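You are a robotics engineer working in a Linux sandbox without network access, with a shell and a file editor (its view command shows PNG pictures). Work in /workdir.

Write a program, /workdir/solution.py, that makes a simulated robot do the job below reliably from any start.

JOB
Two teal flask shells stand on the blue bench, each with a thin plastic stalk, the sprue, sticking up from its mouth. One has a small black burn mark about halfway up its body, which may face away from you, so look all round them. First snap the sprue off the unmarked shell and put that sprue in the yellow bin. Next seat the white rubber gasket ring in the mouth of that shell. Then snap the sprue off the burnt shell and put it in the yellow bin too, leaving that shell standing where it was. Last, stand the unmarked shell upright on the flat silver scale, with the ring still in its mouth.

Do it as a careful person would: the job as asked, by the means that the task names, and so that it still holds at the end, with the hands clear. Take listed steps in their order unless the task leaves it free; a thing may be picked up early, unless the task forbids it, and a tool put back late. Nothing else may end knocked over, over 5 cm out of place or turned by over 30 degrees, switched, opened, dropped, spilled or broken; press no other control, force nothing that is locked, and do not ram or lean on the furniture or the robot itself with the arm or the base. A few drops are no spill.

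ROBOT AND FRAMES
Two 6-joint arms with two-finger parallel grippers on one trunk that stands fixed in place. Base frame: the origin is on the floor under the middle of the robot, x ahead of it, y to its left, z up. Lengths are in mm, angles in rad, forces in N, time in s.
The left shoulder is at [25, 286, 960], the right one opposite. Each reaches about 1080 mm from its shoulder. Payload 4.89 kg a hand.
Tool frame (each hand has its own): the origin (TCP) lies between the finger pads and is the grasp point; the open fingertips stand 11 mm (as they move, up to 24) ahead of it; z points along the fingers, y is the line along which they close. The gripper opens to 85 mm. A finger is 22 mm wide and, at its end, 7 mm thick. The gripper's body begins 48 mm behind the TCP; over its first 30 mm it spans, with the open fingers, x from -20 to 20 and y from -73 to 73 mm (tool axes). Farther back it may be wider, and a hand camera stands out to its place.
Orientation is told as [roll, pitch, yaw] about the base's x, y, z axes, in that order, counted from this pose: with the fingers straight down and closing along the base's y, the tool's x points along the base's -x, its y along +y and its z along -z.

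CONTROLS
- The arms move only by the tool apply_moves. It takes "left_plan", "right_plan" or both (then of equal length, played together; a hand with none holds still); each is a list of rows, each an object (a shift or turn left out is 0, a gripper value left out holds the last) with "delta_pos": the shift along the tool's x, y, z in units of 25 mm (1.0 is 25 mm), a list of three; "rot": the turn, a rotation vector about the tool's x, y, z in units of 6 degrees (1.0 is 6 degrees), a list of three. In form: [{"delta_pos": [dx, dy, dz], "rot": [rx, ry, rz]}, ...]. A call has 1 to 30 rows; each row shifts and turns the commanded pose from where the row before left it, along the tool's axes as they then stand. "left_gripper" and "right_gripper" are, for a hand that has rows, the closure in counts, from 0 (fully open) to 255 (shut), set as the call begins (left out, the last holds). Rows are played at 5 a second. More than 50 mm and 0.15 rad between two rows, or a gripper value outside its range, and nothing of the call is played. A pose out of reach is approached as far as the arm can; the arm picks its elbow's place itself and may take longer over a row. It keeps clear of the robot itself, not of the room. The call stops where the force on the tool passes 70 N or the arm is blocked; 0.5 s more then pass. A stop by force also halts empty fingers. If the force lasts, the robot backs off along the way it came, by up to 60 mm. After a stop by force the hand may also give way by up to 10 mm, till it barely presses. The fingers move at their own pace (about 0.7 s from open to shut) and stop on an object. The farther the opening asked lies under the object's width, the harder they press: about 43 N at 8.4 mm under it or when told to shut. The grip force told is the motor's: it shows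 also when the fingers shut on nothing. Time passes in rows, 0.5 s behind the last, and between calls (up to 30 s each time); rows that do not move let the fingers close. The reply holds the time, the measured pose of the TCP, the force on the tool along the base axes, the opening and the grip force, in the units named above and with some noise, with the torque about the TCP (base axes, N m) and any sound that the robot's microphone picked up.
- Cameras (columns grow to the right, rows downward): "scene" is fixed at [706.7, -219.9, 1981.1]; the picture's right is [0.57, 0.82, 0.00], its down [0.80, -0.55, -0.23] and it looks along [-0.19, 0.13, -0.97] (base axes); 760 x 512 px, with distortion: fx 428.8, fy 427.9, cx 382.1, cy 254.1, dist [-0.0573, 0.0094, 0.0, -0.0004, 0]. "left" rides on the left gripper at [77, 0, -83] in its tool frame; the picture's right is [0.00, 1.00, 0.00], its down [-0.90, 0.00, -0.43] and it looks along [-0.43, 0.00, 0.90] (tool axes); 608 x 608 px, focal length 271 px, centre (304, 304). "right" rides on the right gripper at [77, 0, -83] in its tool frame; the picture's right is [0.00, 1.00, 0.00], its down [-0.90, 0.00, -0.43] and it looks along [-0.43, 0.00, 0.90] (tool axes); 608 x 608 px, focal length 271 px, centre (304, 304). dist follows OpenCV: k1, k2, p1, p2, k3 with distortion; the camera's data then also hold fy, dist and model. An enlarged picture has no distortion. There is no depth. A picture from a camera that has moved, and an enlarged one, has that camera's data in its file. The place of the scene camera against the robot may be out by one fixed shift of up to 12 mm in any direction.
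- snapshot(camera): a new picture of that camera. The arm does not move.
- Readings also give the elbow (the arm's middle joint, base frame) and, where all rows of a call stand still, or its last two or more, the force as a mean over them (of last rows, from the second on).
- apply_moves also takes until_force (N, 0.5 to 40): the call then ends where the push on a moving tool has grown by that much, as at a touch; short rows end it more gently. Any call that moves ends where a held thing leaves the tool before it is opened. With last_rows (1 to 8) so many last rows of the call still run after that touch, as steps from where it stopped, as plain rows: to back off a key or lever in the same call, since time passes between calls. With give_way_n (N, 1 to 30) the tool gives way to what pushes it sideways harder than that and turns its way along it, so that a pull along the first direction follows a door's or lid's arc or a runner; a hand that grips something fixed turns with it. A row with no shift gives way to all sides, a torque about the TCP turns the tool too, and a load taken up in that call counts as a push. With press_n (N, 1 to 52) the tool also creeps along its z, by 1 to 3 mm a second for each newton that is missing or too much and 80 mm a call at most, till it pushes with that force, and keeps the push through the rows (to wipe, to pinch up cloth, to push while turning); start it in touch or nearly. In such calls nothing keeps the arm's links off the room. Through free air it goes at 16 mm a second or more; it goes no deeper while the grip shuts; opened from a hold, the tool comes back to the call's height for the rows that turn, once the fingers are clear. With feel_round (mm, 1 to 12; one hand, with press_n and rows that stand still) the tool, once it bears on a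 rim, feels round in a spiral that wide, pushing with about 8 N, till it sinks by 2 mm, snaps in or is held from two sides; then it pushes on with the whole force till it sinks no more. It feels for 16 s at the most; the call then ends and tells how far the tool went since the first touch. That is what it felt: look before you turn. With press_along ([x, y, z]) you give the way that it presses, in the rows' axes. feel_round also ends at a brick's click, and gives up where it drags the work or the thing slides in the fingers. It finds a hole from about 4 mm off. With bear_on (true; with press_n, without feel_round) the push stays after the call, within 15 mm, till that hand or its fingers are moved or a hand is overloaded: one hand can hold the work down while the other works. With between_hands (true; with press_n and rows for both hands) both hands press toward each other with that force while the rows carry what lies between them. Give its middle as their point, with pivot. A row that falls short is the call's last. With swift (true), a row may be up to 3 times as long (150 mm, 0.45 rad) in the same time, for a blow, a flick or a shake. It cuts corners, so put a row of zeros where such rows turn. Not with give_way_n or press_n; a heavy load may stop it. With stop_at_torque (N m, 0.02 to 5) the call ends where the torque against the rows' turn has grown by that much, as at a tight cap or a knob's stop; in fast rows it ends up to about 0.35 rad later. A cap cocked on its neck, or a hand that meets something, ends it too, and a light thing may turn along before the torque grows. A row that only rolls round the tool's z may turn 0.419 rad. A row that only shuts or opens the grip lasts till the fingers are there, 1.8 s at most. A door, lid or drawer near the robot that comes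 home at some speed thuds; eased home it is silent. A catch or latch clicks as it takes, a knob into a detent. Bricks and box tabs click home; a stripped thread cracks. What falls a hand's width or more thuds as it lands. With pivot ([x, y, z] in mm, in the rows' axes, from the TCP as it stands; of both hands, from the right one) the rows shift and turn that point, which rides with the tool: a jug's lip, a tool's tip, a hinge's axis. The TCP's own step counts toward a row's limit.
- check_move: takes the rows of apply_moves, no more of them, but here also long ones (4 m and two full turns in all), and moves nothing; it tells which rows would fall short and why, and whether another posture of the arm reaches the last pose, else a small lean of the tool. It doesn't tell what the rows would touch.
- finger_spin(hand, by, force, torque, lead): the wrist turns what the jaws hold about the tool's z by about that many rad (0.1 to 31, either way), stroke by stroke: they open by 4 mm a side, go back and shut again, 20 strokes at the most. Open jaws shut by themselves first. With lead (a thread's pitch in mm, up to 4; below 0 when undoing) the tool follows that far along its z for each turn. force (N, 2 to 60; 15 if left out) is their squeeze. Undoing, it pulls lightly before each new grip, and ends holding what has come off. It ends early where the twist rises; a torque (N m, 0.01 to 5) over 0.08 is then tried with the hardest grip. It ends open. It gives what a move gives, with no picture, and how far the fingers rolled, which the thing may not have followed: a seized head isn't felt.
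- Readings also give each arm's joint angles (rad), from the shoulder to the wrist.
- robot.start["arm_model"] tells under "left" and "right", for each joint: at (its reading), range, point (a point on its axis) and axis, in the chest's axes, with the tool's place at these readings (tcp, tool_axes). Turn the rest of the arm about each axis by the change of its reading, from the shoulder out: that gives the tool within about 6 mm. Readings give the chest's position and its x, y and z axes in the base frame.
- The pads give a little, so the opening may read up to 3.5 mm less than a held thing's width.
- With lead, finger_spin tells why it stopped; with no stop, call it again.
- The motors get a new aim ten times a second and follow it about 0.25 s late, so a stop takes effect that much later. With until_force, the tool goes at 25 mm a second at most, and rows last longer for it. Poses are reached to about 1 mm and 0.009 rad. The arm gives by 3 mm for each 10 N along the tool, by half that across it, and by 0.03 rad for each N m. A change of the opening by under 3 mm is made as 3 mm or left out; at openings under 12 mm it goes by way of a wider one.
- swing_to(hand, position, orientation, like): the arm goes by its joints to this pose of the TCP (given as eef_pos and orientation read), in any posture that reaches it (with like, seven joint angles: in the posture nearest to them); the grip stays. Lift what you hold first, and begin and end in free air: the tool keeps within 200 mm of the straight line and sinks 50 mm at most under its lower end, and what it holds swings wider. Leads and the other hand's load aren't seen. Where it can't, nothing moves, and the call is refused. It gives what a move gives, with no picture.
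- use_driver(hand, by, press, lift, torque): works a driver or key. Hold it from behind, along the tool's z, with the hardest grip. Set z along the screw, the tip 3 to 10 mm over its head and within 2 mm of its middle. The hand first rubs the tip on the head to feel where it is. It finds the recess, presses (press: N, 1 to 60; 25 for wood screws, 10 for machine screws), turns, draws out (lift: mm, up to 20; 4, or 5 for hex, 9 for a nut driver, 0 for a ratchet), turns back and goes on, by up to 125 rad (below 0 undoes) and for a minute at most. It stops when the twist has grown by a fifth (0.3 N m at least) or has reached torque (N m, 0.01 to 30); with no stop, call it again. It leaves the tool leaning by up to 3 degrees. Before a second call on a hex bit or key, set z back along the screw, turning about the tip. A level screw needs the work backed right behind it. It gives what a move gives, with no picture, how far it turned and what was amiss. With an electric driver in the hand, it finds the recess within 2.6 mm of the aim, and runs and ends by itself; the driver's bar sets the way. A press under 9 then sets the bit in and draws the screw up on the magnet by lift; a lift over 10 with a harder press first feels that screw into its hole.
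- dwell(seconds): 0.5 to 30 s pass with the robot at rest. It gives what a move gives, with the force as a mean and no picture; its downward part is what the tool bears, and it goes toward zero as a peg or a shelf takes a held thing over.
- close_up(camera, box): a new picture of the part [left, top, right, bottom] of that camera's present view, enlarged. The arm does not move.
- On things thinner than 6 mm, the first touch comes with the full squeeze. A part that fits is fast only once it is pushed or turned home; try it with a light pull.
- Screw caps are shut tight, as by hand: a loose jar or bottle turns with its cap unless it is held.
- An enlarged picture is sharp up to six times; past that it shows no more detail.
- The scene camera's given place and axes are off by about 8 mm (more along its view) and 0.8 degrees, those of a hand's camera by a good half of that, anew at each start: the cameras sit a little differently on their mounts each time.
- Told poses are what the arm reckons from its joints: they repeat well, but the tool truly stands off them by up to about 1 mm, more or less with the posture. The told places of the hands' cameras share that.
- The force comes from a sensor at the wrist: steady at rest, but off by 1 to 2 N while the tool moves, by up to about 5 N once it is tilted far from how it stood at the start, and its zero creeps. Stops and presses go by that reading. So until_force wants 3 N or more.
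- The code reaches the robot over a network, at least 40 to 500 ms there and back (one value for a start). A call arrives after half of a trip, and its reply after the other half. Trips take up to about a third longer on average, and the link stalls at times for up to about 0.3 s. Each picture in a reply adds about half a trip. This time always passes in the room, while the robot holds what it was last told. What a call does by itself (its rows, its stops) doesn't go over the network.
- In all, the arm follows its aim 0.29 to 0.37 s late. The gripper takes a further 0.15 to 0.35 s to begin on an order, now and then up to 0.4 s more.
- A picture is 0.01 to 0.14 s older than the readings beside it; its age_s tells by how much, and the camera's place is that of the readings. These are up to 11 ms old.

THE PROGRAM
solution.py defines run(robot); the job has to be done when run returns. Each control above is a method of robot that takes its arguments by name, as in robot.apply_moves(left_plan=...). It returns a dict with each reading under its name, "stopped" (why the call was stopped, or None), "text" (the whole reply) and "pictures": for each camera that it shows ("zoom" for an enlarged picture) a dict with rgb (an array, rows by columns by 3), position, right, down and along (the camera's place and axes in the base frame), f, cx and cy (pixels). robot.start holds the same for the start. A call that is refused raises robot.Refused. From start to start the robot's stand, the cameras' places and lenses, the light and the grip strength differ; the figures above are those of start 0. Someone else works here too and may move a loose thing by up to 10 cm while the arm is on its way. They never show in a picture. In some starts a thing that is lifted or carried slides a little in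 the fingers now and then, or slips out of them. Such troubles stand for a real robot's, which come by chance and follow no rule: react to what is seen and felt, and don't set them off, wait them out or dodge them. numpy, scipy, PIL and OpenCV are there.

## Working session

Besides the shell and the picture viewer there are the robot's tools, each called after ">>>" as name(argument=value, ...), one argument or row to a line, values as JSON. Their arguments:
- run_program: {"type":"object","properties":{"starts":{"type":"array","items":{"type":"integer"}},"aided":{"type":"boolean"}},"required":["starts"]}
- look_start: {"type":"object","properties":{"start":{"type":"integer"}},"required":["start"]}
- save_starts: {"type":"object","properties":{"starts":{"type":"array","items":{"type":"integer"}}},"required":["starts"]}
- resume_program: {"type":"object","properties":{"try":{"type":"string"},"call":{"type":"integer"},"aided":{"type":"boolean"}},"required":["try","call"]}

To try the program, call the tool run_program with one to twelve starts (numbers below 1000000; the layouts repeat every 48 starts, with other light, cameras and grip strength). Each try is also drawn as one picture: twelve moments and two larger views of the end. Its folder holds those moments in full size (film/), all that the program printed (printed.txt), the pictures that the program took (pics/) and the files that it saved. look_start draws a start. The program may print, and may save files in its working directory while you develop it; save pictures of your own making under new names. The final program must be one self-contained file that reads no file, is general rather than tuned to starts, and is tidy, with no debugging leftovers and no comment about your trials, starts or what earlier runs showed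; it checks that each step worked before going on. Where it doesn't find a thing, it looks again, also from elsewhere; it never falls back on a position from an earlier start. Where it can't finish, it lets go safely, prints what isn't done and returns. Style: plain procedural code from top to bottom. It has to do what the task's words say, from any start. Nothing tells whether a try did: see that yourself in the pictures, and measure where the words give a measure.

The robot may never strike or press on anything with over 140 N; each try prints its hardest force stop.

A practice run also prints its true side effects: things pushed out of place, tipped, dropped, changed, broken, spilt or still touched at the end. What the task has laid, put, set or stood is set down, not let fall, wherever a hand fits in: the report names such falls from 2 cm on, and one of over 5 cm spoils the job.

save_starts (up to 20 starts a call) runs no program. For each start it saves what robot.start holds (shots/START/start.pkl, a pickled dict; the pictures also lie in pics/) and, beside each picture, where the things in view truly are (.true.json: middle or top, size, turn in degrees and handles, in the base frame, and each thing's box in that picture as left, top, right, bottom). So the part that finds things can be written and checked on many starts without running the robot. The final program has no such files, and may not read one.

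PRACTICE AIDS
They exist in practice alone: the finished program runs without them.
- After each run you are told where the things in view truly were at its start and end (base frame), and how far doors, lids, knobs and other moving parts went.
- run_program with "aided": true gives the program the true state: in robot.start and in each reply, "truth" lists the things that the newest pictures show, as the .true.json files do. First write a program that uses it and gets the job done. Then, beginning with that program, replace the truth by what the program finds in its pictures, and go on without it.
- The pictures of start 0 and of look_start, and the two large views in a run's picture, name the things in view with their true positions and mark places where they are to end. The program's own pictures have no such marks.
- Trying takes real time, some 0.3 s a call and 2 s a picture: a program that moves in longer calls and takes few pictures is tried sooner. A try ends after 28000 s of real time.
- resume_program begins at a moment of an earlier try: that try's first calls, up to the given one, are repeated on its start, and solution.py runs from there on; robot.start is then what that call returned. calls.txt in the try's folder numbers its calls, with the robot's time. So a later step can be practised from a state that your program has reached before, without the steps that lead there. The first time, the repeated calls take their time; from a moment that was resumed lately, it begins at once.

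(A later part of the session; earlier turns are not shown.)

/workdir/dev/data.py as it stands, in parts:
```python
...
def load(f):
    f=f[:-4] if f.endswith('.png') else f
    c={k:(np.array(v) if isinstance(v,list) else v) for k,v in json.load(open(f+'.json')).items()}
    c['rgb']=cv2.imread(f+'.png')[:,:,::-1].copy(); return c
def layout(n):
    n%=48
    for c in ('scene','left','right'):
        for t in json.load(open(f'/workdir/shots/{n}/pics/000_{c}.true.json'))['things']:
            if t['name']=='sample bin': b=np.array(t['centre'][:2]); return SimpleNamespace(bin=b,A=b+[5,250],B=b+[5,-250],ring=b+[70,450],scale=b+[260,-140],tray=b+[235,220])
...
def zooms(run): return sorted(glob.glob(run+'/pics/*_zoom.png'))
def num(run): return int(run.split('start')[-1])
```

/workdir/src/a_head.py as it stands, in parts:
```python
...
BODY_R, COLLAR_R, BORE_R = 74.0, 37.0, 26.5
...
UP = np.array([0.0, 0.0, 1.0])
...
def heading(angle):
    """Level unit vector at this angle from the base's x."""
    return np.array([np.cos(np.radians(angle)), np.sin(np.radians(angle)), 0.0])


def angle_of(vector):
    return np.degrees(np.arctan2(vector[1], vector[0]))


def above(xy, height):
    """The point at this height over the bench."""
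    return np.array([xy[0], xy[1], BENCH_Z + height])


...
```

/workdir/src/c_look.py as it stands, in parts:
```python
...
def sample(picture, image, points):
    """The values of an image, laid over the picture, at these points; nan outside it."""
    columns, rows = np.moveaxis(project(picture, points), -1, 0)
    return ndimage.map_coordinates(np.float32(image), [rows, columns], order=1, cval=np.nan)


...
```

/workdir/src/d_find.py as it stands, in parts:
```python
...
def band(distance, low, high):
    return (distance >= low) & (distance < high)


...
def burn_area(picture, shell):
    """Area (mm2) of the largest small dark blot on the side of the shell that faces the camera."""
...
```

```bash
cd /workdir && cat src/c_look.py src/d_find.py
```

```text
# ---------------------------------------------------------------- cameras

def camera_axes(picture):
    return np.transpose([picture["right"], picture["down"], picture["along"]])


def project(picture, points):
    """Column and row of each point in the picture."""
    local = (points - np.asarray(picture["position"])) @ camera_axes(picture)
    flat = local[..., :2] / np.maximum(local[..., 2:], 1.0)
    k1, k2 = picture.get("dist", (0.0, 0.0))[:2]
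    square = np.minimum((flat ** 2).sum(axis=-1, keepdims=True), 2.0)
    focal = picture["f"], picture.get("fy", picture["f"])
    return flat * (1 + k1 * square + k2 * square ** 2) * focal + (picture["cx"], picture["cy"])


def sample(picture, image, points):
    """The values of an image, laid over the picture, at these points; nan outside it."""
    columns, rows = np.moveaxis(project(picture, points), -1, 0)
    return ndimage.map_coordinates(np.float32(image), [rows, columns], order=1, cval=np.nan)


def hand_camera(cell, hand, pose):
    """What the hand's camera data would be with the tool at this pose."""
    right, down, along = (pose[1] @ CAMERA_AXES).T
    return {**cell.robot.start["pictures"][hand], "position": pose[0] + pose[1] @ CAMERA_IN_TOOL,
            "right": right, "down": down, "along": along}


def take_picture(cell, hand, points=None):
    """A picture from the hand, enlarged to span the points if they are given."""
    pose = tool_pose(cell, hand)
    if points is None:
        picture = cell.robot.snapshot(camera=hand)["pictures"][hand]
    else:
        camera = hand_camera(cell, hand, pose)
        pixels = np.clip(project(camera, points).reshape(-1, 2), 0, camera["rgb"].shape[1::-1])
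        box = [int(value) for value in np.r_[pixels.min(axis=0), pixels.max(axis=0)]]
        picture = cell.robot.close_up(camera=hand, box=box)["pictures"]["zoom"]
    return {**picture, "position": picture["position"] - pose[1] @ cell.camera_error[hand]}


def view_pose(cell, hand, eye, target, yaws=range(0, 360, 15), leans=(0, 15, 30, 45)):
    """A pose with the camera at the eye and the target clear of the open fingers, or None."""
    outward, options = angle_of(eye - cell.shoulder[hand]), []
    for yaw, lean in itertools.product(yaws, leans):
        rotation = attitude(yaw, lean, outward)
        sight = (target - eye) @ rotation @ CAMERA_AXES
        across, down = abs(sight[0]) / max(sight[2], 1.0), sight[1] / max(sight[2], 1.0)
        if (across < 0.7 and -0.65 < down < -0.05) or (across < 0.16 and -0.05 <= down < 0.36):
            spin = np.linalg.norm(turn_between(cell.commanded[hand][1], rotation))
            pose = eye - rotation @ CAMERA_IN_TOOL, rotation
            options.append((pose, 0.3 * lean + 2 * spin + 15 * across))
    return best_pose(cell, hand, options, 0.0, FULL_OPEN, enough=45.0)


def aim(cell, hand, eyes, target, **limits):
    """Bring the hand's camera to the first of the eyes that it can reach; tells whether it did."""
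    take_turn(cell, hand)
    for eye in eyes:
        pose = view_pose(cell, hand, eye, target, **limits)
        if pose is not None:
            travel(cell, hand, pose, opening=FULL_OPEN)
            return True
    return False


def circle(centre, radius, count=36):
    """Points of a level circle; a run of radii gives one circle for each."""
    rim = np.array([heading(angle) for angle in np.arange(count) * 360 / count])
    return centre + np.multiply.outer(radius, rim)


# ---------------------------------------------------------------- finding things in pictures

def tinted(picture, low_hue, high_hue, least_saturation):
    hue, saturation, value = np.float32(cv2.split(cv2.cvtColor(picture["rgb"], cv2.COLOR_RGB2HSV)))
    return (2 * hue > low_hue) & (2 * hue < high_hue) & (saturation > least_saturation) & (value > 60)


def teal(picture):
    return tinted(picture, 140, 198, 20)


def whiteness(picture):
    return picture["rgb"].min(axis=2) / 255


def brightness(picture):
    return picture["rgb"][..., 1] / 255


def level_grid(area, height, pixel):
    """Points that cover an area, given as middle and half sizes, at this height."""
    middle, half = area
    x, y = np.meshgrid(*[np.arange(-h, h + pixel / 2, pixel) for h in half], indexing="ij")
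    return above(middle, height) + np.dstack([x, y, 0 * x])


def around(xy, reach):
    return xy, (reach, reach)


def peaks(score, grid, apart, least):
    """Index pairs of the score's peaks that reach the least value, best first."""
    score, found = score.copy(), []
    while score.max() >= least and len(found) < 5:
        index = np.unravel_index(score.argmax(), score.shape)
        found.append(index)
        score[np.linalg.norm(grid - grid[index], axis=2) < apart] = -np.inf
    return found


def matches(picture, image, area, height, pixel, shape, size, least, yaws=(0,)):
    """Places where a shape stands out in the image laid flat at this height, best first.

    shape(u, v) gives the zone that should be high, then those that should be low, within size
    of its middle.
    """
    grid = level_grid(area, height, pixel)
    plan = np.nan_to_num(sample(picture, image, grid))
    offsets = level_grid(around((0, 0), pixel * np.ceil(size / pixel)), 0, pixel)
    scores = []
    for yaw in yaws:
        zones = shape(offsets @ heading(yaw), offsets @ heading(yaw + 90))
        high, *low = [cv2.filter2D(plan, -1, np.float32(zone / zone.sum())) for zone in zones]
        scores.append(high - np.max(low, axis=0))
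    score, best_yaw = np.max(scores, axis=0), np.argmax(scores, axis=0)
    return [SimpleNamespace(xy=grid[index][:2], yaw=yaws[best_yaw[index]], score=score[index])
            for index in peaks(score, grid, size, least)]


def band(distance, low, high):
    return (distance >= low) & (distance < high)


def edge_circle(picture, image, centre, low, high):
    """The circle along which the image rises most steeply outward: xy, radius and misfits."""
    radii = np.arange(low, high, 0.1)
    rays = np.nan_to_num(sample(picture, image, circle(centre, radii, 90)))
    steepest = ndimage.gaussian_filter1d(rays, 4, axis=0, order=1).argmax(axis=0)
    edge = circle(centre, radii, 90)[steepest, np.arange(90), :2]
    fit = least_squares(lambda guess: np.linalg.norm(edge - guess[:2], axis=1) - guess[2],
                        [*centre[:2], np.median(radii[steepest])], loss="cauchy", f_scale=0.3)
    return fit.x[:2], fit.x[2], fit.fun


def spot_shells(pictures, area):
    """Places where a standing shell would fill teal parts of all the pictures, best first."""
    grid = level_grid(area, 0, 12.0)
    levels = (30, 66), (120, 66), (210, 66), (290, 56), (345, 32)
    body = np.vstack([circle(height * UP, radius, 8) for height, radius in levels])
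    votes = np.dstack([sample(picture, teal(picture), grid[:, :, None] + body) for picture in pictures])
    score = np.nansum(votes, axis=2) / (np.isfinite(votes).sum(axis=2) + 20)
    score = ndimage.gaussian_filter(score, 1.0)
    return [SimpleNamespace(xy=grid[index][:2], score=score[index])
            for index in peaks(score, grid, 2 * BODY_R, 0.35)]


def spot_mouths(picture, area, base=0.0):
    """Dark bores inside a light collar, at the height of a shell that stands on this base."""
    def shape(u, v):
        return band(np.hypot(u, v), BORE_R + 1, BORE_R + 6), band(np.hypot(u, v), 10, BORE_R - 3)

    found = matches(picture, np.sqrt(brightness(picture)), area, base + SEAT_H, 1.0, shape, 35, 0.15)
    return [mouth for mouth in found if np.nanmean(
        sample(picture, teal(picture) | (whiteness(picture) > 0.9),
               circle(above(mouth.xy, base + 320), np.array([45, 52])))) > 0.7]


def spout_heading(picture, xy):
    """Where the spout points, from the handle opposite it; None if no handle shows."""
    angles = np.arange(0, 360, 0.5)
    seen = np.nanmean(sample(picture, teal(picture) | (whiteness(picture) > 0.9),
                             circle(above(xy, 262), np.array([98, 106, 114]), len(angles))), axis=0)
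    narrow, wide = [ndimage.uniform_filter1d(np.nan_to_num(seen), count, mode="wrap") for count in (29, 87)]
    return (angles[(narrow - wide).argmax()] + 360) % 360 - 180 if (narrow - wide).max() > 0.3 else None


def burn_area(picture, shell):
    """Area (mm2) of the largest small dark blot on the side of the shell that faces the camera."""
    facing = angle_of(picture["position"] - above(shell.xy, 0))
    bearings = facing + np.degrees(np.arange(-72, 73) / BODY_R)
    skin = above(shell.xy, 0) + np.arange(90, 260)[:, None, None] * UP
    skin = skin + BODY_R * np.array([heading(bearing) for bearing in bearings])
    plain = np.nan_to_num(sample(picture, brightness(picture), skin))
    filled = ndimage.grey_closing(plain, size=25)
    is_teal = np.nan_to_num(sample(picture, teal(picture), skin)) > 0.5
    labels, count = ndimage.label(plain < 0.5 * filled)
    areas = [0]
    for label in range(1, count + 1):
        blot = labels == label
        fringe = ndimage.binary_dilation(blot, iterations=8) & ~ndimage.binary_dilation(blot, iterations=4)
        if blot.sum() < 600 and is_teal[fringe].mean() > 0.8:
            areas.append(blot.sum())
    return max(areas)


def spot_rings(picture, area):
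    def shape(u, v):
        radius = np.hypot(u, v)
        return (band(radius, RING_IN_R, RING_OUT_R), band(radius, 8, RING_IN_R - 2),
                band(radius, RING_OUT_R + 3, RING_OUT_R + 10))

    return matches(picture, whiteness(picture), area, RING_H - 2, 1.5, shape, 42, 0.2)


def spot_bins(picture, area):
    """Yellow outlines of the size of the bin's rim."""
    grid = level_grid(area, BIN_H, 1.5)
    yellow = ndimage.binary_opening(sample(picture, tinted(picture, 33, 72, 45), grid) > 0.5)
    labels, _ = ndimage.label(ndimage.binary_dilation(yellow, iterations=3))
    found = []
    for label in np.flatnonzero(np.bincount(labels[yellow], minlength=1) > 2500):
        xy, size, yaw = cv2.minAreaRect(np.float32(grid[yellow & (labels == label)][:, :2]))
        misfit = np.abs(np.sort(size)[::-1] - BIN_SIZE).max()
        if misfit < 70:
            found.append(SimpleNamespace(xy=np.array(xy), yaw=yaw + 90 * (size[0] < size[1]), misfit=misfit))
    return sorted(found, key=lambda tub: tub.misfit)


def display_marks(picture, plate):
    """Area (mm2) of dark print near either end of a plate, where a scale has its display."""
    areas = []
    for end in (plate.yaw, plate.yaw + 180):
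        patch = level_grid(((0.39 * SCALE_SIZE[0], 0), (12, 36)), SCALE_H, 0.5) @ turn(UP, end).T
        plain = np.nan_to_num(sample(picture, brightness(picture), patch + [*plate.xy, 0]))
        areas.append((plain < 0.72 * ndimage.grey_closing(plain, size=24)).sum() / 4)
    return max(areas)


def spot_scales(picture, area):
    """Light grey plates of the scale's size; one that shows a display comes first."""
    pixel = area[1][1] / 160

    def shape(u, v):
        distance = np.maximum(np.abs(u) - SCALE_SIZE[0] / 2, np.abs(v) - SCALE_SIZE[1] / 2)
        return band(distance, -4 * pixel, 0), band(distance, 0, 4 * pixel)

    red, _, blue = np.float32(cv2.split(picture["rgb"]))
    grey = np.clip(1.5 - 6 * np.abs(blue - red) / (blue + red + 20), 0, 1)
    image = 0.15 * grey + np.sqrt(whiteness(picture))
    found = matches(picture, image, area, SCALE_H, pixel, shape, 160, 0.15, np.arange(0, 180, 3))
    for plate in found:
        plate.marks = display_marks(picture, plate)
    return sorted(found, key=lambda plate: plate.marks < 15)
```

```bash
cd /workdir && cat dev/e13.py dev/dbg.py dev/data.py dev/v2.py dev/last.sh dev/mont.py
```

```text
def note(cell,tag,cam='scene'):
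    r=cell.robot.snapshot(camera=cam); out=[]
    k=0
    for t in r['truth']:
        n=t['name']
        if 'centre' not in t or not n.startswith(('untri','flask','sample','gasket r','bench scale','sprue')) or 'tare' in n: continue
        c=np.array(t['centre'])
        if n=='sprue': out.append(('sp',t['centre'])); continue
        if np.linalg.norm(c-cell.seen.get(n,c))>4: out.append((n[:8],t['centre'],t.get('yaw')))
        cell.seen[n]=c
        if n.startswith(('untri','flask')): cell.sh[n[0]].xy=c[:2]-24*heading(t['yaw'])[:2]; cell.sh[n[0]].spout=t['yaw']+180
        if n.startswith('sample'): cell.bin.xy=c[:2]
        if n.startswith('gasket r'): cell.ring=c[:2]; cell.ringz=(c[2],t['top_z'])
        if n.startswith('bench'): cell.scale=c[:2]
    cell.log.append(f"{tag} t={cell.reading['t']} {out}")
    if [o for o in out if o[0]!='sp']: print(tag,[o for o in out if o[0]!='sp'])
def trim(cell,shell):
    h='left'
    take_turn(cell,'left')
    def plan():
        opts=[]
        for lean,toward in [(0,-90),(0,-45)]+list(itertools.product((20,35,45),(-75,-60,-45,-30))):
            R=attitude(toward+180,lean,toward); opts.append(((above(shell.xy,412)-14*R[:,2],R),lean*.2))
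        return best_pose(cell,h,opts,60,30,enough=20)
    g=plan(); travel(cell,h,shifted(g,70*UP),opening=70); note(cell,'hover',h)
    cell.parked.discard('right')
    def hp(): return (above(shell.xy-118*heading(shell.spout)[:2],258),attitude(shell.spout,22,shell.spout))
    hold=hp(); travel(cell,'right',shifted(hold,-70*hold[1][:,2]),opening=55); note(cell,'prehold',h); take_picture(cell,h,circle(above(shell.xy,SEAT_H),55))
    hold=hp(); move(cell,'right',shifted(hold,-70*hold[1][:,2])); move(cell,'right',hold,step=20); settle(cell,'right',hold); set_jaws(cell,'right',0)
    if abs(opening_of(cell,'right')-26)>2: print('handle w',opening_of(cell,'right'))
    g=(above(shell.xy,412)-14*g[1][:,2],g[1])
    move(cell,h,shifted(g,30*UP),opening=30); settle(cell,h,shifted(g,30*UP)); move(cell,h,g,step=15); set_jaws(cell,h,0)
    p=cell.commanded[h]; foot=above(shell.xy,SPRUE_FOOT_H); axis=np.cross(UP,g[1][:,1])
    for k in range(1,9):
        t,_=move(cell,h,shifted(swung(p,foot,axis,min(k,3)*.8),2*k*UP),rest=2,in_touch=True)
        if 'pop' in t: break
    else: raise CannotFinish('no pop')
    shell.has_sprue=False
    move(cell,h,shifted(g,45*UP),step=15)
    set_jaws(cell,'right',55); move(cell,'right',shifted(hold,-70*hold[1][:,2]),step=25); park(cell,'right'); note(cell,'snapped',h)
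    tip=g[1].T@(foot-g[0])
    def plan():
        opts=[]
        for along,across,yaw,toward in itertools.product((-30,0,30),(-25,-10,10,25),(-15,15,165,195),(60,120,-60,-120)):
            R=attitude(yaw,22,toward); pos=above(cell.bin.xy+[across,along],4)-R@tip
            if abs(pos[0]-cell.bin.xy[0])<55: opts.append(((pos,R),abs(across)*.1+abs(along)*.03))
        return best_pose(cell,h,opts,130,15)
    pose=plan(); st=travel(cell,h,shifted(pose,140*UP),step=30); note(cell,'overbin',h); pose=plan()
    if st or opening_of(cell,h)<4: print('SPRUE LOST',st,opening_of(cell,h))
    move(cell,h,shifted(pose,25*UP),step=25); settle(cell,h,shifted(pose,25*UP))
    move(cell,h,shifted(pose,-10*UP),step=3,until_force=3); print('pop',k,'bin dz',round(tool_pose(cell,h)[0][2]-pose[0][2],1))
    set_jaws(cell,h,22); move(cell,h,shifted(pose,140*UP),step=25); note(cell,'binned',h)
def ring(cell,A):
    h='left'
    aim(cell,h,[above(cell.ring,210)],above(cell.ring,0),yaws=[90]); note(cell,'ringlook',h); take_picture(cell,h,circle(above(cell.ring,0),70))
    g=(above(cell.ring,24),attitude(90))
    move(cell,h,shifted(g,30*UP),opening=22); settle(cell,h,shifted(g,30*UP)); note(cell,'ringnear',h); g=(above(cell.ring,24),attitude(90)); move(cell,h,shifted(g,30*UP))
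    move(cell,h,g,step=10); settle(cell,h,g); set_jaws(cell,h,37)
    move(cell,h,shifted(g,40*UP),step=15); note(cell,'ringlift',h)
    m=(above(A.xy,347+25),attitude(90))
    st=travel(cell,h,shifted(m,35*UP),step=25); settle(cell,h,shifted(m,35*UP)); note(cell,'ringover',h); m=(above(A.xy,347+25),attitude(90)); settle(cell,h,shifted(m,35*UP))
    if st: print('RING',st)
    move(cell,h,shifted(m,12*UP),step=8); move(cell,h,m,step=2,until_force=3); z=tool_pose(cell,h)[0][2]
    set_jaws(cell,h,24); W=44
    move(cell,h,(above(A.xy,395),attitude(90)),step=10)
    F=[]
    for yaw,depth in ((0,358),(90,355),(0,353),(45,353),(135,353),(90,353)):
        m=(above(A.xy,depth+tip_reach(W)),attitude(yaw)); top=(above(A.xy,392),attitude(yaw))
        move(cell,h,top,opening=W); settle(cell,h,top); f0=cell.reading['left_ft_force'][2]
        move(cell,h,m,step=4,rest=2,in_touch=True); F.append(round(cell.reading['left_ft_force'][2]-f0))
        move(cell,h,top,step=15)
    aim(cell,h,[above(A.xy,555)],above(A.xy,347),yaws=[90]); note(cell,'seated',h); take_picture(cell,h,circle(above(A.xy,SEAT_H),55)); print('ring',z,F,cell.ringz)
def carry(cell,A):
    h='right'; take_turn(cell,h)
    aim(cell,h,[above(cell.scale,420)],above(cell.scale,0)); note(cell,'scalelook',h); take_picture(cell,h,circle(above(cell.scale,0),190))
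    def gp(): return (above(A.xy,353),attitude(A.spout-15+180,25,A.spout-15))
    g=gp(); travel(cell,h,shifted(g,60*UP),opening=85); note(cell,'precollar',h); take_picture(cell,h,circle(above(A.xy,SEAT_H),55)); g=gp(); settle(cell,h,shifted(g,60*UP))
    move(cell,h,g,step=15); settle(cell,h,g); set_jaws(cell,h,0,in_touch=True); home=A.xy.copy()
    def at(xy,turned,height): 
        p=swung(g,above(home,0),UP,turned); return shifted(p,np.r_[xy-home,height])
    for tag,xy,a in (('lift',home,0),('out',home+[195,-20],-10),('lane',cell.scale+[-50,180],-30),('over',cell.scale,-45)):
        _,st=move(cell,h,at(xy,a,45),step=20)
        if st: print('CARRY',tag,st)
    note(cell,'overscale',h); settle(cell,h,at(cell.scale,-45,45))
    move(cell,h,at(cell.scale,-45,8),step=3,until_force=4); print('set dz',round(tool_pose(cell,h)[0][2]-g[0][2],1))
    set_jaws(cell,h,85); move(cell,h,at(cell.scale,-45,100),step=15); note(cell,'set',h); park(cell,h)
def run(robot):
    cell=new_cell(robot); st=robot.start
    A=SimpleNamespace(xy=None,spout=90,has_sprue=True); B=SimpleNamespace(xy=None,spout=90,has_sprue=True)
    cell.shells=[A,B]; cell.sh=dict(u=A,f=B); cell.bin=SimpleNamespace(xy=None,yaw=90); cell.seen={}; cell.log=[]
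    note(cell,'start'); cell.ring=A.xy+[65,200]
    try:
        for h,S in (('left',A),('right',B)):
            for yaw in (-90,90):
                aim(cell,h,[above(S.xy,555)],above(S.xy,347),yaws=[yaw],leans=[0]); note(cell,'mouth',h); take_picture(cell,h,circle(above(S.xy,SEAT_H),55))
            for a in (45,135,225,315):
                aim(cell,h,[above(S.xy,530)+r*heading(a) for r in (280,230,180)],above(S.xy,180)); take_picture(cell,h,np.array([circle(above(S.xy,z),90) for z in (60,290)]))
            if h=='left': aim(cell,h,[above(cell.bin.xy,560)],above(cell.bin.xy,0)); note(cell,'bin',h)
        trim(cell,A); ring(cell,A); trim(cell,B); carry(cell,A)
    finally:
        open('log.txt','w').write('\n'.join(cell.log))

def show(cell,h,tag=''):
    S=cell.reading
    print(f'{tag:10s}',h[0],'t',S['t'],S[h+'_eef_pos'],S[h+'_orientation'],'F',S[h+'_ft_force'],'T',S[h+'_wrist_torque'],'w',S[h+'_gripper_width'],S[h+'_grip_force'],
      [l[:60] for l in S['text'].split('\n') if not l.startswith(('left_','right_','left joints','right joints','chest','t:'))] or '')
def tr(r,names=('untri','sprue','gasket r')):
    print('   ',[(t['name'][:5],t.get('centre'),t.get('yaw'),t.get('tilt'),t.get('corners') if t['name'].startswith('gasket r') else t.get('foot_top_z')) for t in r.get('truth',[]) if t['name'].startswith(names)])
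def tget(r,name): return [t for t in r['truth'] if t['name'].startswith(name)]
def zoomat(cell,h,c,P,half):
    d=np.array(P,float)-c['position'];z=d@c['along']
    u,v=c['cx']+c['f']*(d@c['right'])/z,c['cy']+c['f']*(d@c['down'])/z
    return cell.robot.close_up(camera=h,box=[int(u-half),int(v-half),int(u+half),int(v+half)])
def which_start(st):
    import pickle,glob
    for f in glob.glob('/workdir/shots/*/start.pkl'):
        s=pickle.load(open(f,'rb'))
        if np.allclose(s['left_eef_pos']+s['right_eef_pos'],list(st['left_eef_pos'])+list(st['right_eef_pos']),atol=.8): return int(f.split('/')[-2])
def brief(cell,tag,f0):
    S=cell.reading
    print(f'{tag:9s}',S['left_eef_pos'],S['left_orientation'],'F',np.round(np.array(S['left_ft_force'])-f0[0],1).tolist(),'T',np.round(np.array(S['left_wrist_torque'])-f0[1],2).tolist(),'w',S['left_gripper_width'],'POP' if 'pop' in S['text'] else '')
def resumed(robot,n):
    import pickle
    s=pickle.load(open(f'/workdir/shots/{n}/start.pkl','rb'))
    r=robot.dwell(seconds=0.5); r=dict(r); r['arm_model']=s['arm_model']
    for k in ('chest position','chest axes'): r.setdefault(k,s[k])
    cell=new_cell(SimpleNamespace(start=r)); cell.robot=robot
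    return cell
def ringz(r):
    t=tget(r,'gasket r'); print('      ring',t and (t[0]['centre'],[c[2] for c in t[0]['corners']],t[0]['top_z']),[x['top'] for x in tget(r,'shell')])
import pickle,glob,json,cv2,numpy as np,time,sys
for f in ('a_head','b_arm','c_look','d_find'): exec(open(f'/workdir/src/{f}.py').read())
np.set_printoptions(suppress=True,precision=2,linewidth=200)
def load(f):
    f=f[:-4] if f.endswith('.png') else f
    c={k:(np.array(v) if isinstance(v,list) else v) for k,v in json.load(open(f+'.json')).items()}
    c['rgb']=cv2.imread(f+'.png')[:,:,::-1].copy(); return c
def layout(n):
    n%=48
    for c in ('scene','left','right'):
        for t in json.load(open(f'/workdir/shots/{n}/pics/000_{c}.true.json'))['things']:
            if t['name']=='sample bin': b=np.array(t['centre'][:2]); return SimpleNamespace(bin=b,A=b+[5,250],B=b+[5,-250],ring=b+[70,450],scale=b+[260,-140],tray=b+[235,220])
STARTS=sorted(int(f.split('/')[-1]) for f in glob.glob('/workdir/shots/*'))
def start(n): return pickle.load(open(f'/workdir/shots/{n}/start.pkl','rb'))
def zooms(run): return sorted(glob.glob(run+'/pics/*_zoom.png'))
def num(run): return int(run.split('start')[-1])
exec(open('/workdir/dev/data.py').read())
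def axes_to_tool(p): return camera_axes(p)@CAMERA_AXES.T
for run in sorted(glob.glob('/workdir/runs/018_*')):
    L=layout(num(run)); Z=[load(f) for f in zooms(run)]; F={h:[load(f) for f in sorted(glob.glob(run+f'/pics/*_{h}.png'))] for h in HANDS}
    err={}
    print(run[-7:])
    for h,S,zi in (('left',L.A,0),('right',L.B,6)):
        m=[];sp=[]
        for k in (0,1):
            c=spot_mouths(F[h][1+k],around(S,150)); sp.append(spout_heading(F[h][1+k],c[0].xy))
            xy,r,res=edge_circle(Z[zi+k],brightness(Z[zi+k]),above(c[0].xy,SEAT_H),20,31); m.append((xy,r,axes_to_tool(Z[zi+k]),(np.abs(res)<.4).mean(),len(c),c[0].score))
        mid=(m[0][0]+m[1][0])/2; d=Z[zi]['position'][2]-BENCH_Z-SEAT_H; rr=(m[0][1]+m[1][1])/2
        err[h]=m[0][2].T@np.r_[m[0][0]-mid,d*(1-BORE_R/rr)]
        print('  ',h,'mid err',mid-S,'cam',err[h],'r',round(m[0][1],2),round(m[1][1],2),'inl',m[0][3].round(2),'n',m[0][4],round(m[0][5],2),'spout',sp)
    def fix(p,h): return {**p,'position':p['position']-axes_to_tool(p)@err[h]}
    sh=SimpleNamespace
    print('   burn',[int(burn_area(fix(Z[i],'left'),sh(xy=L.A))) for i in (2,3,4,5)],[int(burn_area(fix(Z[i],'right'),sh(xy=L.B))) for i in (8,9,10,11)])
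    b=spot_bins(fix(F['left'][3],'left'),around(L.bin,260))[0]; print('   bin',b.xy-L.bin,round(b.yaw,1),round(b.misfit,1),end=' ')
    p=fix(Z[13],'left'); r=spot_rings(p,around(L.ring,60))[0]; xy,rad,res=edge_circle(p,-whiteness(p),above(r.xy,5),28.4,36); print('ring',r.xy-L.ring,round(r.score,2),xy-L.ring,round(rad,2))
    for i,h,S in ((12,'left',L.A),(15,'left',L.B),(17,'right',L.A)):
        p=fix(Z[i],h); c=spot_mouths(p,around(S,30)); xy,r,res=edge_circle(p,brightness(p),above(c[0].xy,SEAT_H),20,31); print('   oblique',xy-S,round(r,1),(np.abs(res)<.4).mean().round(2),end='')
    p=fix(Z[14],'left'); c=spot_mouths(p,around(L.A,30)); xy,rad,res=edge_circle(p,-p['rgb'][...,0].astype(float),above(c[0].xy,354),28,36); print('\n   seated',xy-L.A,round(rad,2),np.percentile(res,[2,98]))
    for p in (fix(F['right'][3],'right'),fix(F['left'][3],'left'),fix(Z[16],'right')):
        print('   scale',[((s.xy-L.scale).round().tolist(),int(s.yaw),round(float(s.score),2),int(s.marks)) for s in spot_scales(p,around(L.scale+[0,100],330))])
#!/bin/bash
ls -d /workdir/runs/* | sort -V | tail -${1:-1}
import sys,cv2,numpy as np,glob,os
def mont(files,out,cols=3,size=600):
    ims=[]
    for f in files:
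        im=cv2.imread(f); s=size/max(im.shape[:2]); im=cv2.resize(im,None,fx=s,fy=s,interpolation=cv2.INTER_AREA if s<1 else cv2.INTER_CUBIC)
        c=np.zeros((size,size,3),np.uint8); c[:im.shape[0],:im.shape[1]]=im[:size,:size]
        cv2.putText(c,(f.split('/')[-3][:14]+' ' if f.count('/')>1 else '')+os.path.basename(f)[:-4],(4,16),0,.5,(0,0,255),1); ims.append(c)
    while len(ims)%cols: ims.append(np.zeros_like(ims[0]))
    cv2.imwrite(out,np.vstack([np.hstack(ims[i:i+cols]) for i in range(0,len(ims),cols)]))
if __name__=='__main__':
    mont(sys.argv[3:],'/workdir/dev/v.png',int(sys.argv[1]),int(sys.argv[2]))
```

```bash
cd /workdir && fs=""; for s in 1 2 3 4 6 7; do z=$(ls runs/018_start$s/pics/*_zoom.png | sed -n '9,12p'); fs="$fs $z"; done; python3 dev/mont.py 8 240 $fs
```

```text
(no output)
```

View /workdir/dev/v.png

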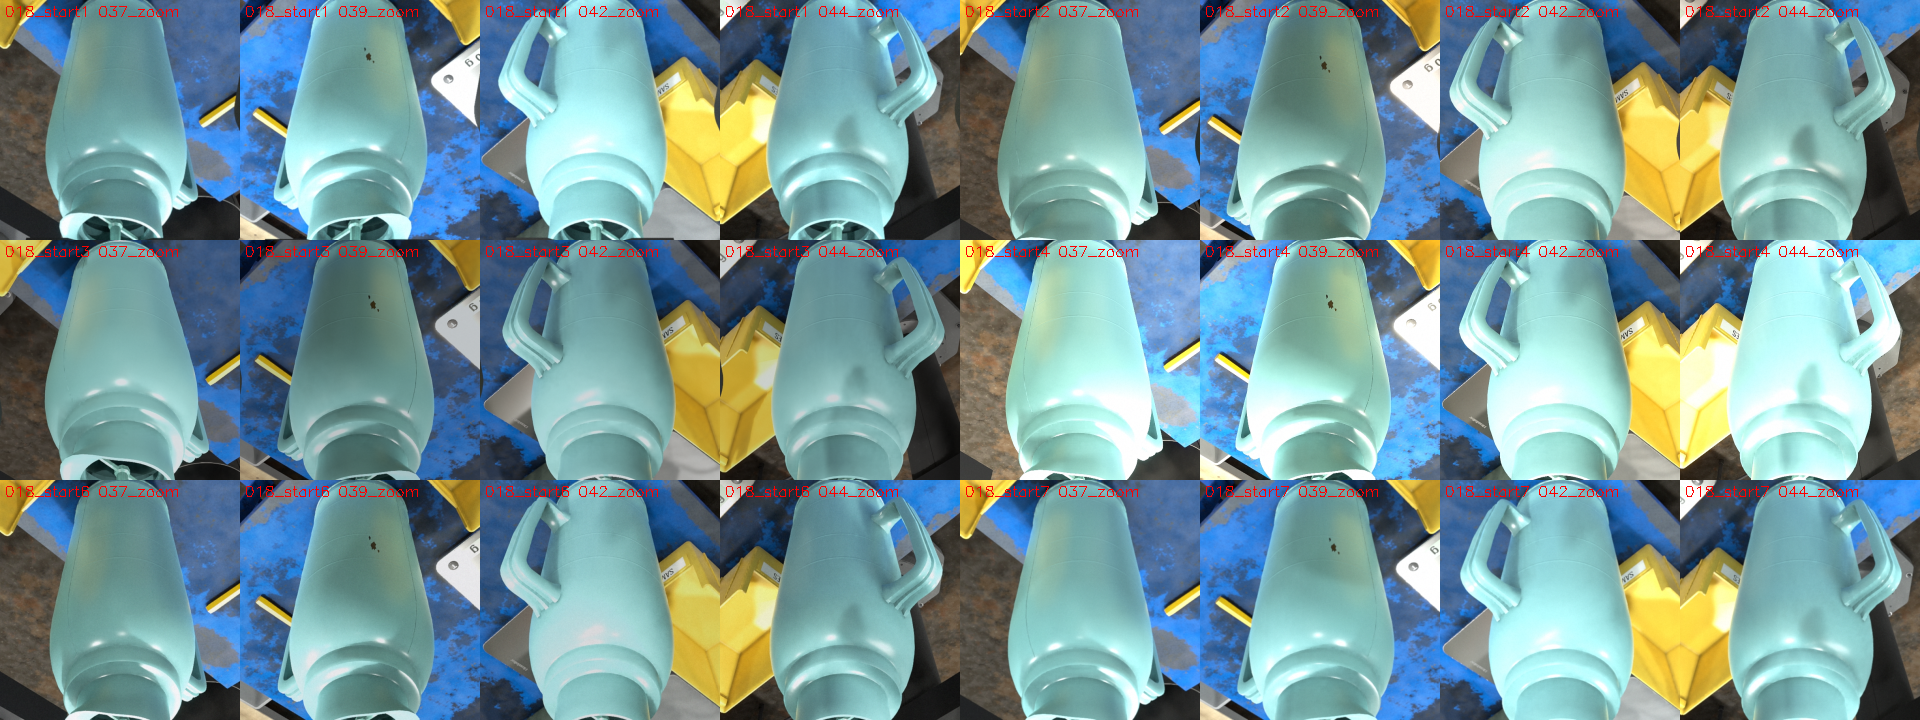

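```bash
cd /workdir && cat > dev/v3.py <<'EOF'
exec(open('/workdir/dev/data.py').read())
rows=[]
for run in sorted(glob.glob('/workdir/runs/018_*')):
    L=layout(num(run)); Z=[load(f) for f in zooms(run)]; row=[]
    for i,S in [(2,L.A),(3,L.A),(4,L.A),(5,L.A),(8,L.B),(9,L.B),(10,L.B),(11,L.B)]:
        p=Z[i]; facing=angle_of(p['position']-above(S,0))
        bearings = facing + np.degrees(np.arange(-80, 81) / BODY_R)
        skin = above(S, 0) + np.arange(80, 270)[:, None, None] * UP + BODY_R * np.array([heading(b) for b in bearings])
        row.append(np.nan_to_num(np.dstack([sample(p,p['rgb'][...,c],skin) for c in (2,1,0)]))[::-1])
    rows.append(np.hstack(row))
cv2.imwrite('dev/v.png',cv2.resize(np.uint8(np.vstack(rows)),None,fx=1.3,fy=1.3))
EOF
python3 dev/v3.py
```

```text
(no output)
```

View /workdir/dev/v.png

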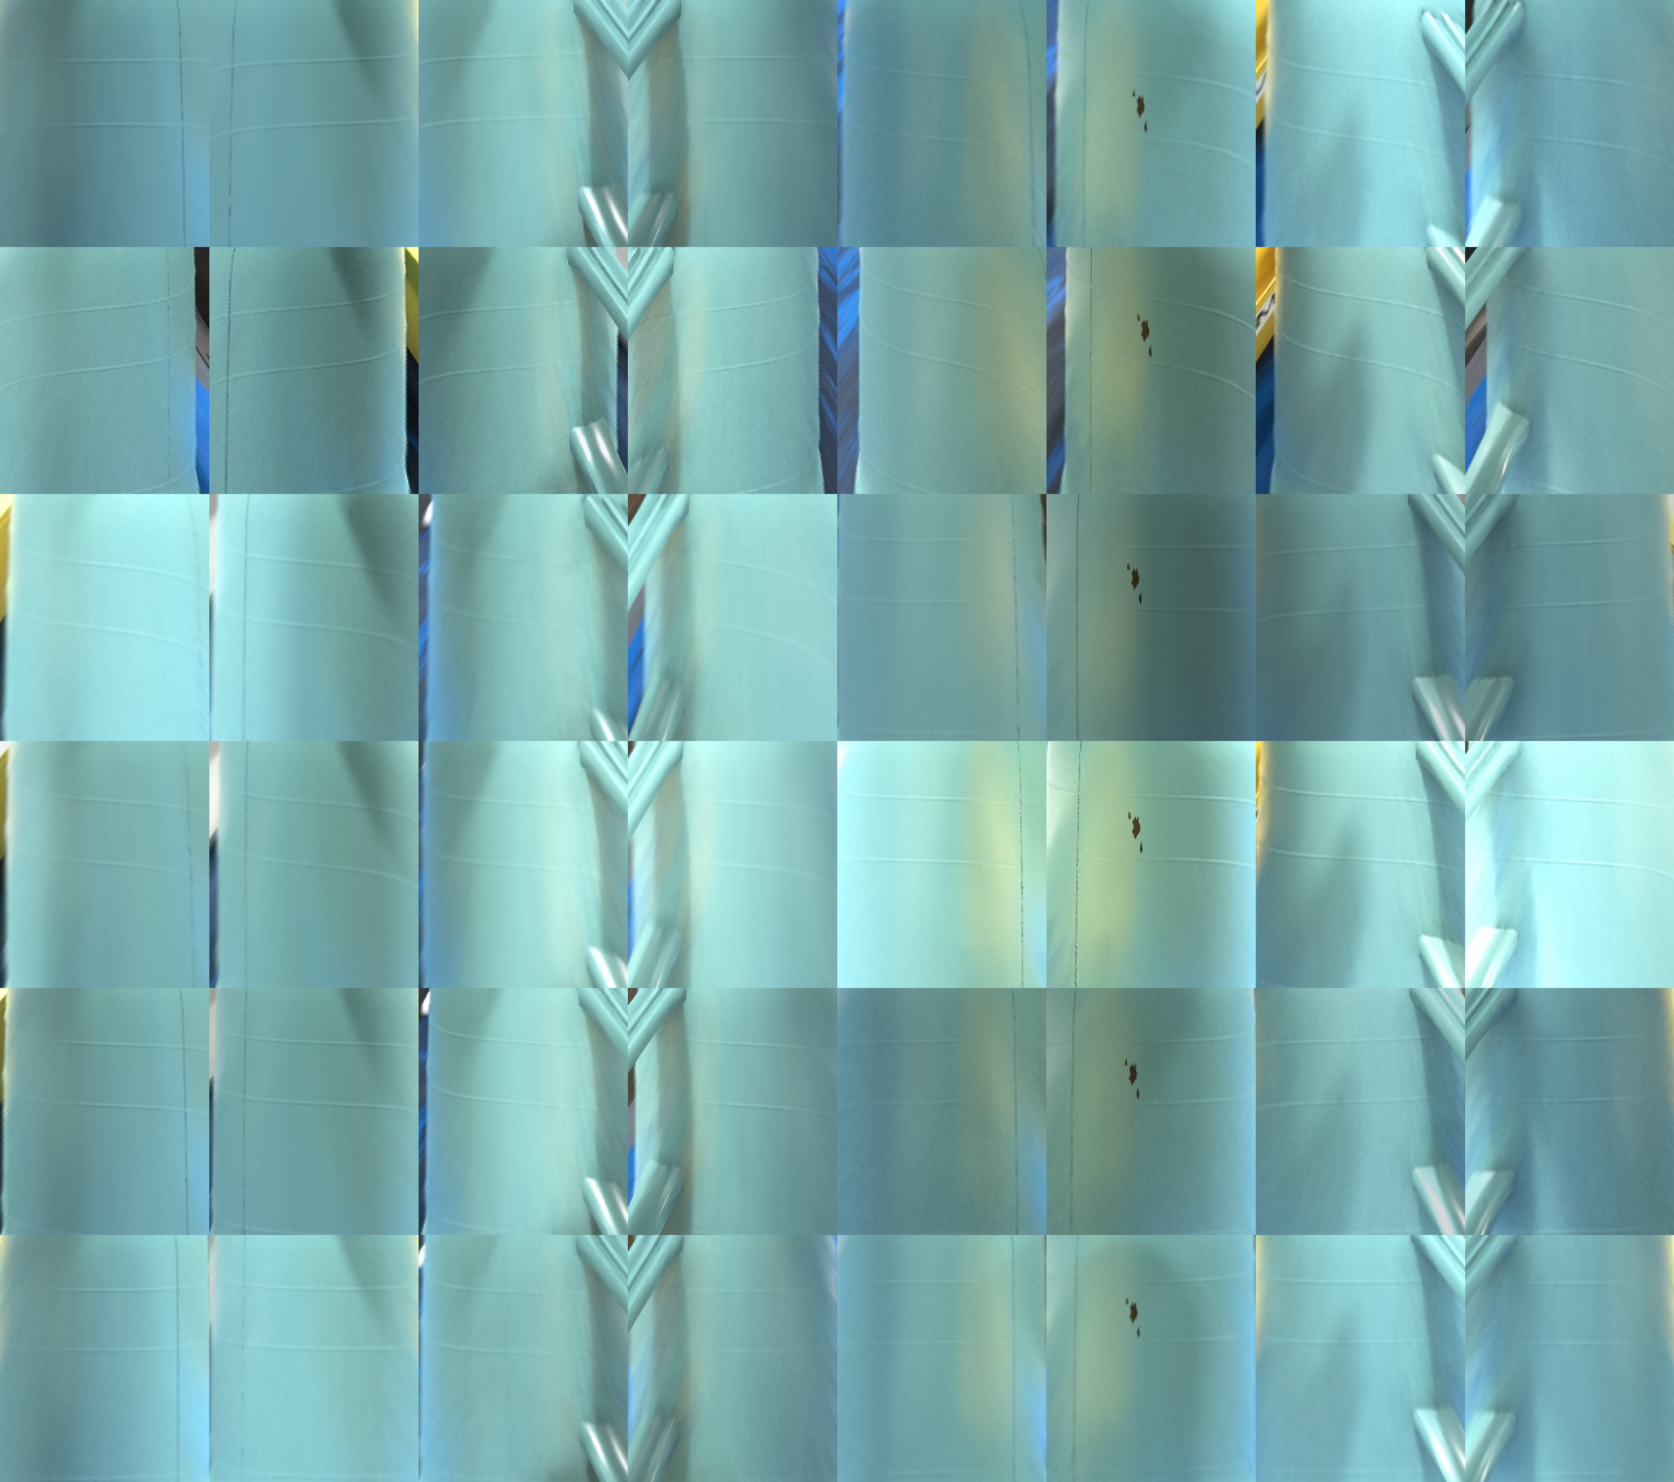

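```bash
cd /workdir && python3 - <<'EOF'
import re
s=open('src/d_find.py').read()
a=s.index('def burn_area'); b=s.index('def spot_rings')
s=s[:a]+'''def burn_area(picture, shell):
    """Area (mm2) of the largest dark blot, with even skin all round it, that faces the camera."""
    facing = angle_of(picture["position"] - above(shell.xy, 0))
    bearings = facing + np.degrees(np.arange(-80, 81) / BODY_R)
    skin = above(shell.xy, 0) + np.arange(90, 260)[:, None, None] * UP
    skin = skin + BODY_R * np.array([heading(bearing) for bearing in bearings])
    plain = np.nan_to_num(sample(picture, picture["rgb"][..., 1:].mean(axis=2), skin))
    labels, count = ndimage.label(plain < 0.5 * ndimage.grey_closing(plain, size=25))
    areas = [0]
    for label in range(1, count + 1):
        blot = labels == label
        distance = ndimage.distance_transform_edt(~blot)
        dim, usual = np.percentile(plain[band(distance, 4, 9)], (10, 50))
        if (blot.sum() < 600 and distance[:, [0, -1]].min() > 8 and dim > 0.75 * usual
                and plain[blot].mean() < 0.5 * usual):
            areas.append(blot.sum())
    return max(areas)


'''+s[b:]
open('src/d_find.py','w').write(s)
EOF
python3 dev/v2.py 2>&1 | grep -E "start|burn|spout"
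fs=""; for s in 1 4 6; do fs="$fs $(ls runs/018_start$s/pics/*_left.png | sed -n '2,3p')  $(ls runs/018_start$s/pics/*_right.png | sed -n '2,3p')"; done; python3 dev/mont.py 4 450 $fs
```

```text
_start1
   left mid err [-0.1   1.03] cam [ 1.23  0.37 -7.72] r 27.56 27.48 inl 0.97 n 1 0.53 spout [np.float64(90.0), np.float64(90.0)]
   right mid err [ 0.45 -0.67] cam [ 3.27 -2.05  3.4 ] r 26.02 26.14 inl 0.96 n 1 0.51 spout [np.float64(89.5), np.float64(89.5)]
   burn [0, 0, 0, 0] [0, 54, 0, 0]
_start2
   left mid err [ 0.39 -0.49] cam [-2.2   6.09  3.31] r 26.08 26.09 inl 0.98 n 1 0.6 spout [np.float64(89.5), np.float64(89.5)]
   right mid err [-0.31  0.52] cam [  2.76  -6.28 -13.32] r 28.22 28.4 inl 0.92 n 1 0.41 spout [np.float64(89.0), np.float64(90.0)]
   burn [0, 0, 0, 0] [0, 61, 0, 0]
_start3
   left mid err [0.58 0.62] cam [ 2.51 -3.51 -2.51] r 26.84 26.81 inl 0.98 n 1 0.58 spout [np.float64(90.0), np.float64(89.5)]
   right mid err [-1.6  -0.14] cam [-2.12  2.17 -7.18] r 27.41 27.49 inl 0.98 n 1 0.46 spout [np.float64(89.5), np.float64(90.5)]
   burn [0, 0, 0, 0] [0, 61, 0, 0]
_start4
   left mid err [-0.63 -0.49] cam [ 1.22  0.44 -4.5 ] r 27.09 27.08 inl 0.98 n 1 0.54 spout [np.float64(143.5), np.float64(-166.0)]
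   right mid err [ 0.57 -0.22] cam [ 0.47 -0.62 -7.61] r 27.46 27.55 inl 0.96 n 1 0.43 spout [np.float64(89.5), np.float64(90.0)]
   burn [0, 0, 0, 0] [0, 64, 0, 0]
_start6
   left mid err [ 0.44 -0.19] cam [-3.65 -2.33 -2.21] r 26.79 26.78 inl 0.96 n 1 0.54 spout [np.float64(90.0), np.float64(90.0)]
   right mid err [-0.33  0.41] cam [-1.17  0.74 -5.72] r 27.22 27.28 inl 0.97 n 1 0.43 spout [np.float64(90.5), np.float64(90.5)]
   burn [0, 0, 0, 0] [0, 58, 0, 0]
_start7
   left mid err [ 0.28 -0.61] cam [-3.8  -0.86  2.16] r 26.25 26.21 inl 0.96 n 1 0.59 spout [np.float64(89.5), np.float64(90.0)]
   right mid err [0.08 0.18] cam [-3.93  1.1  -5.57] r 27.18 27.28 inl 0.96 n 1 0.46 spout [np.float64(90.0), np.float64(90.0)]
   burn [0, 0, 0, 0] [0, 50, 0, 0]
```

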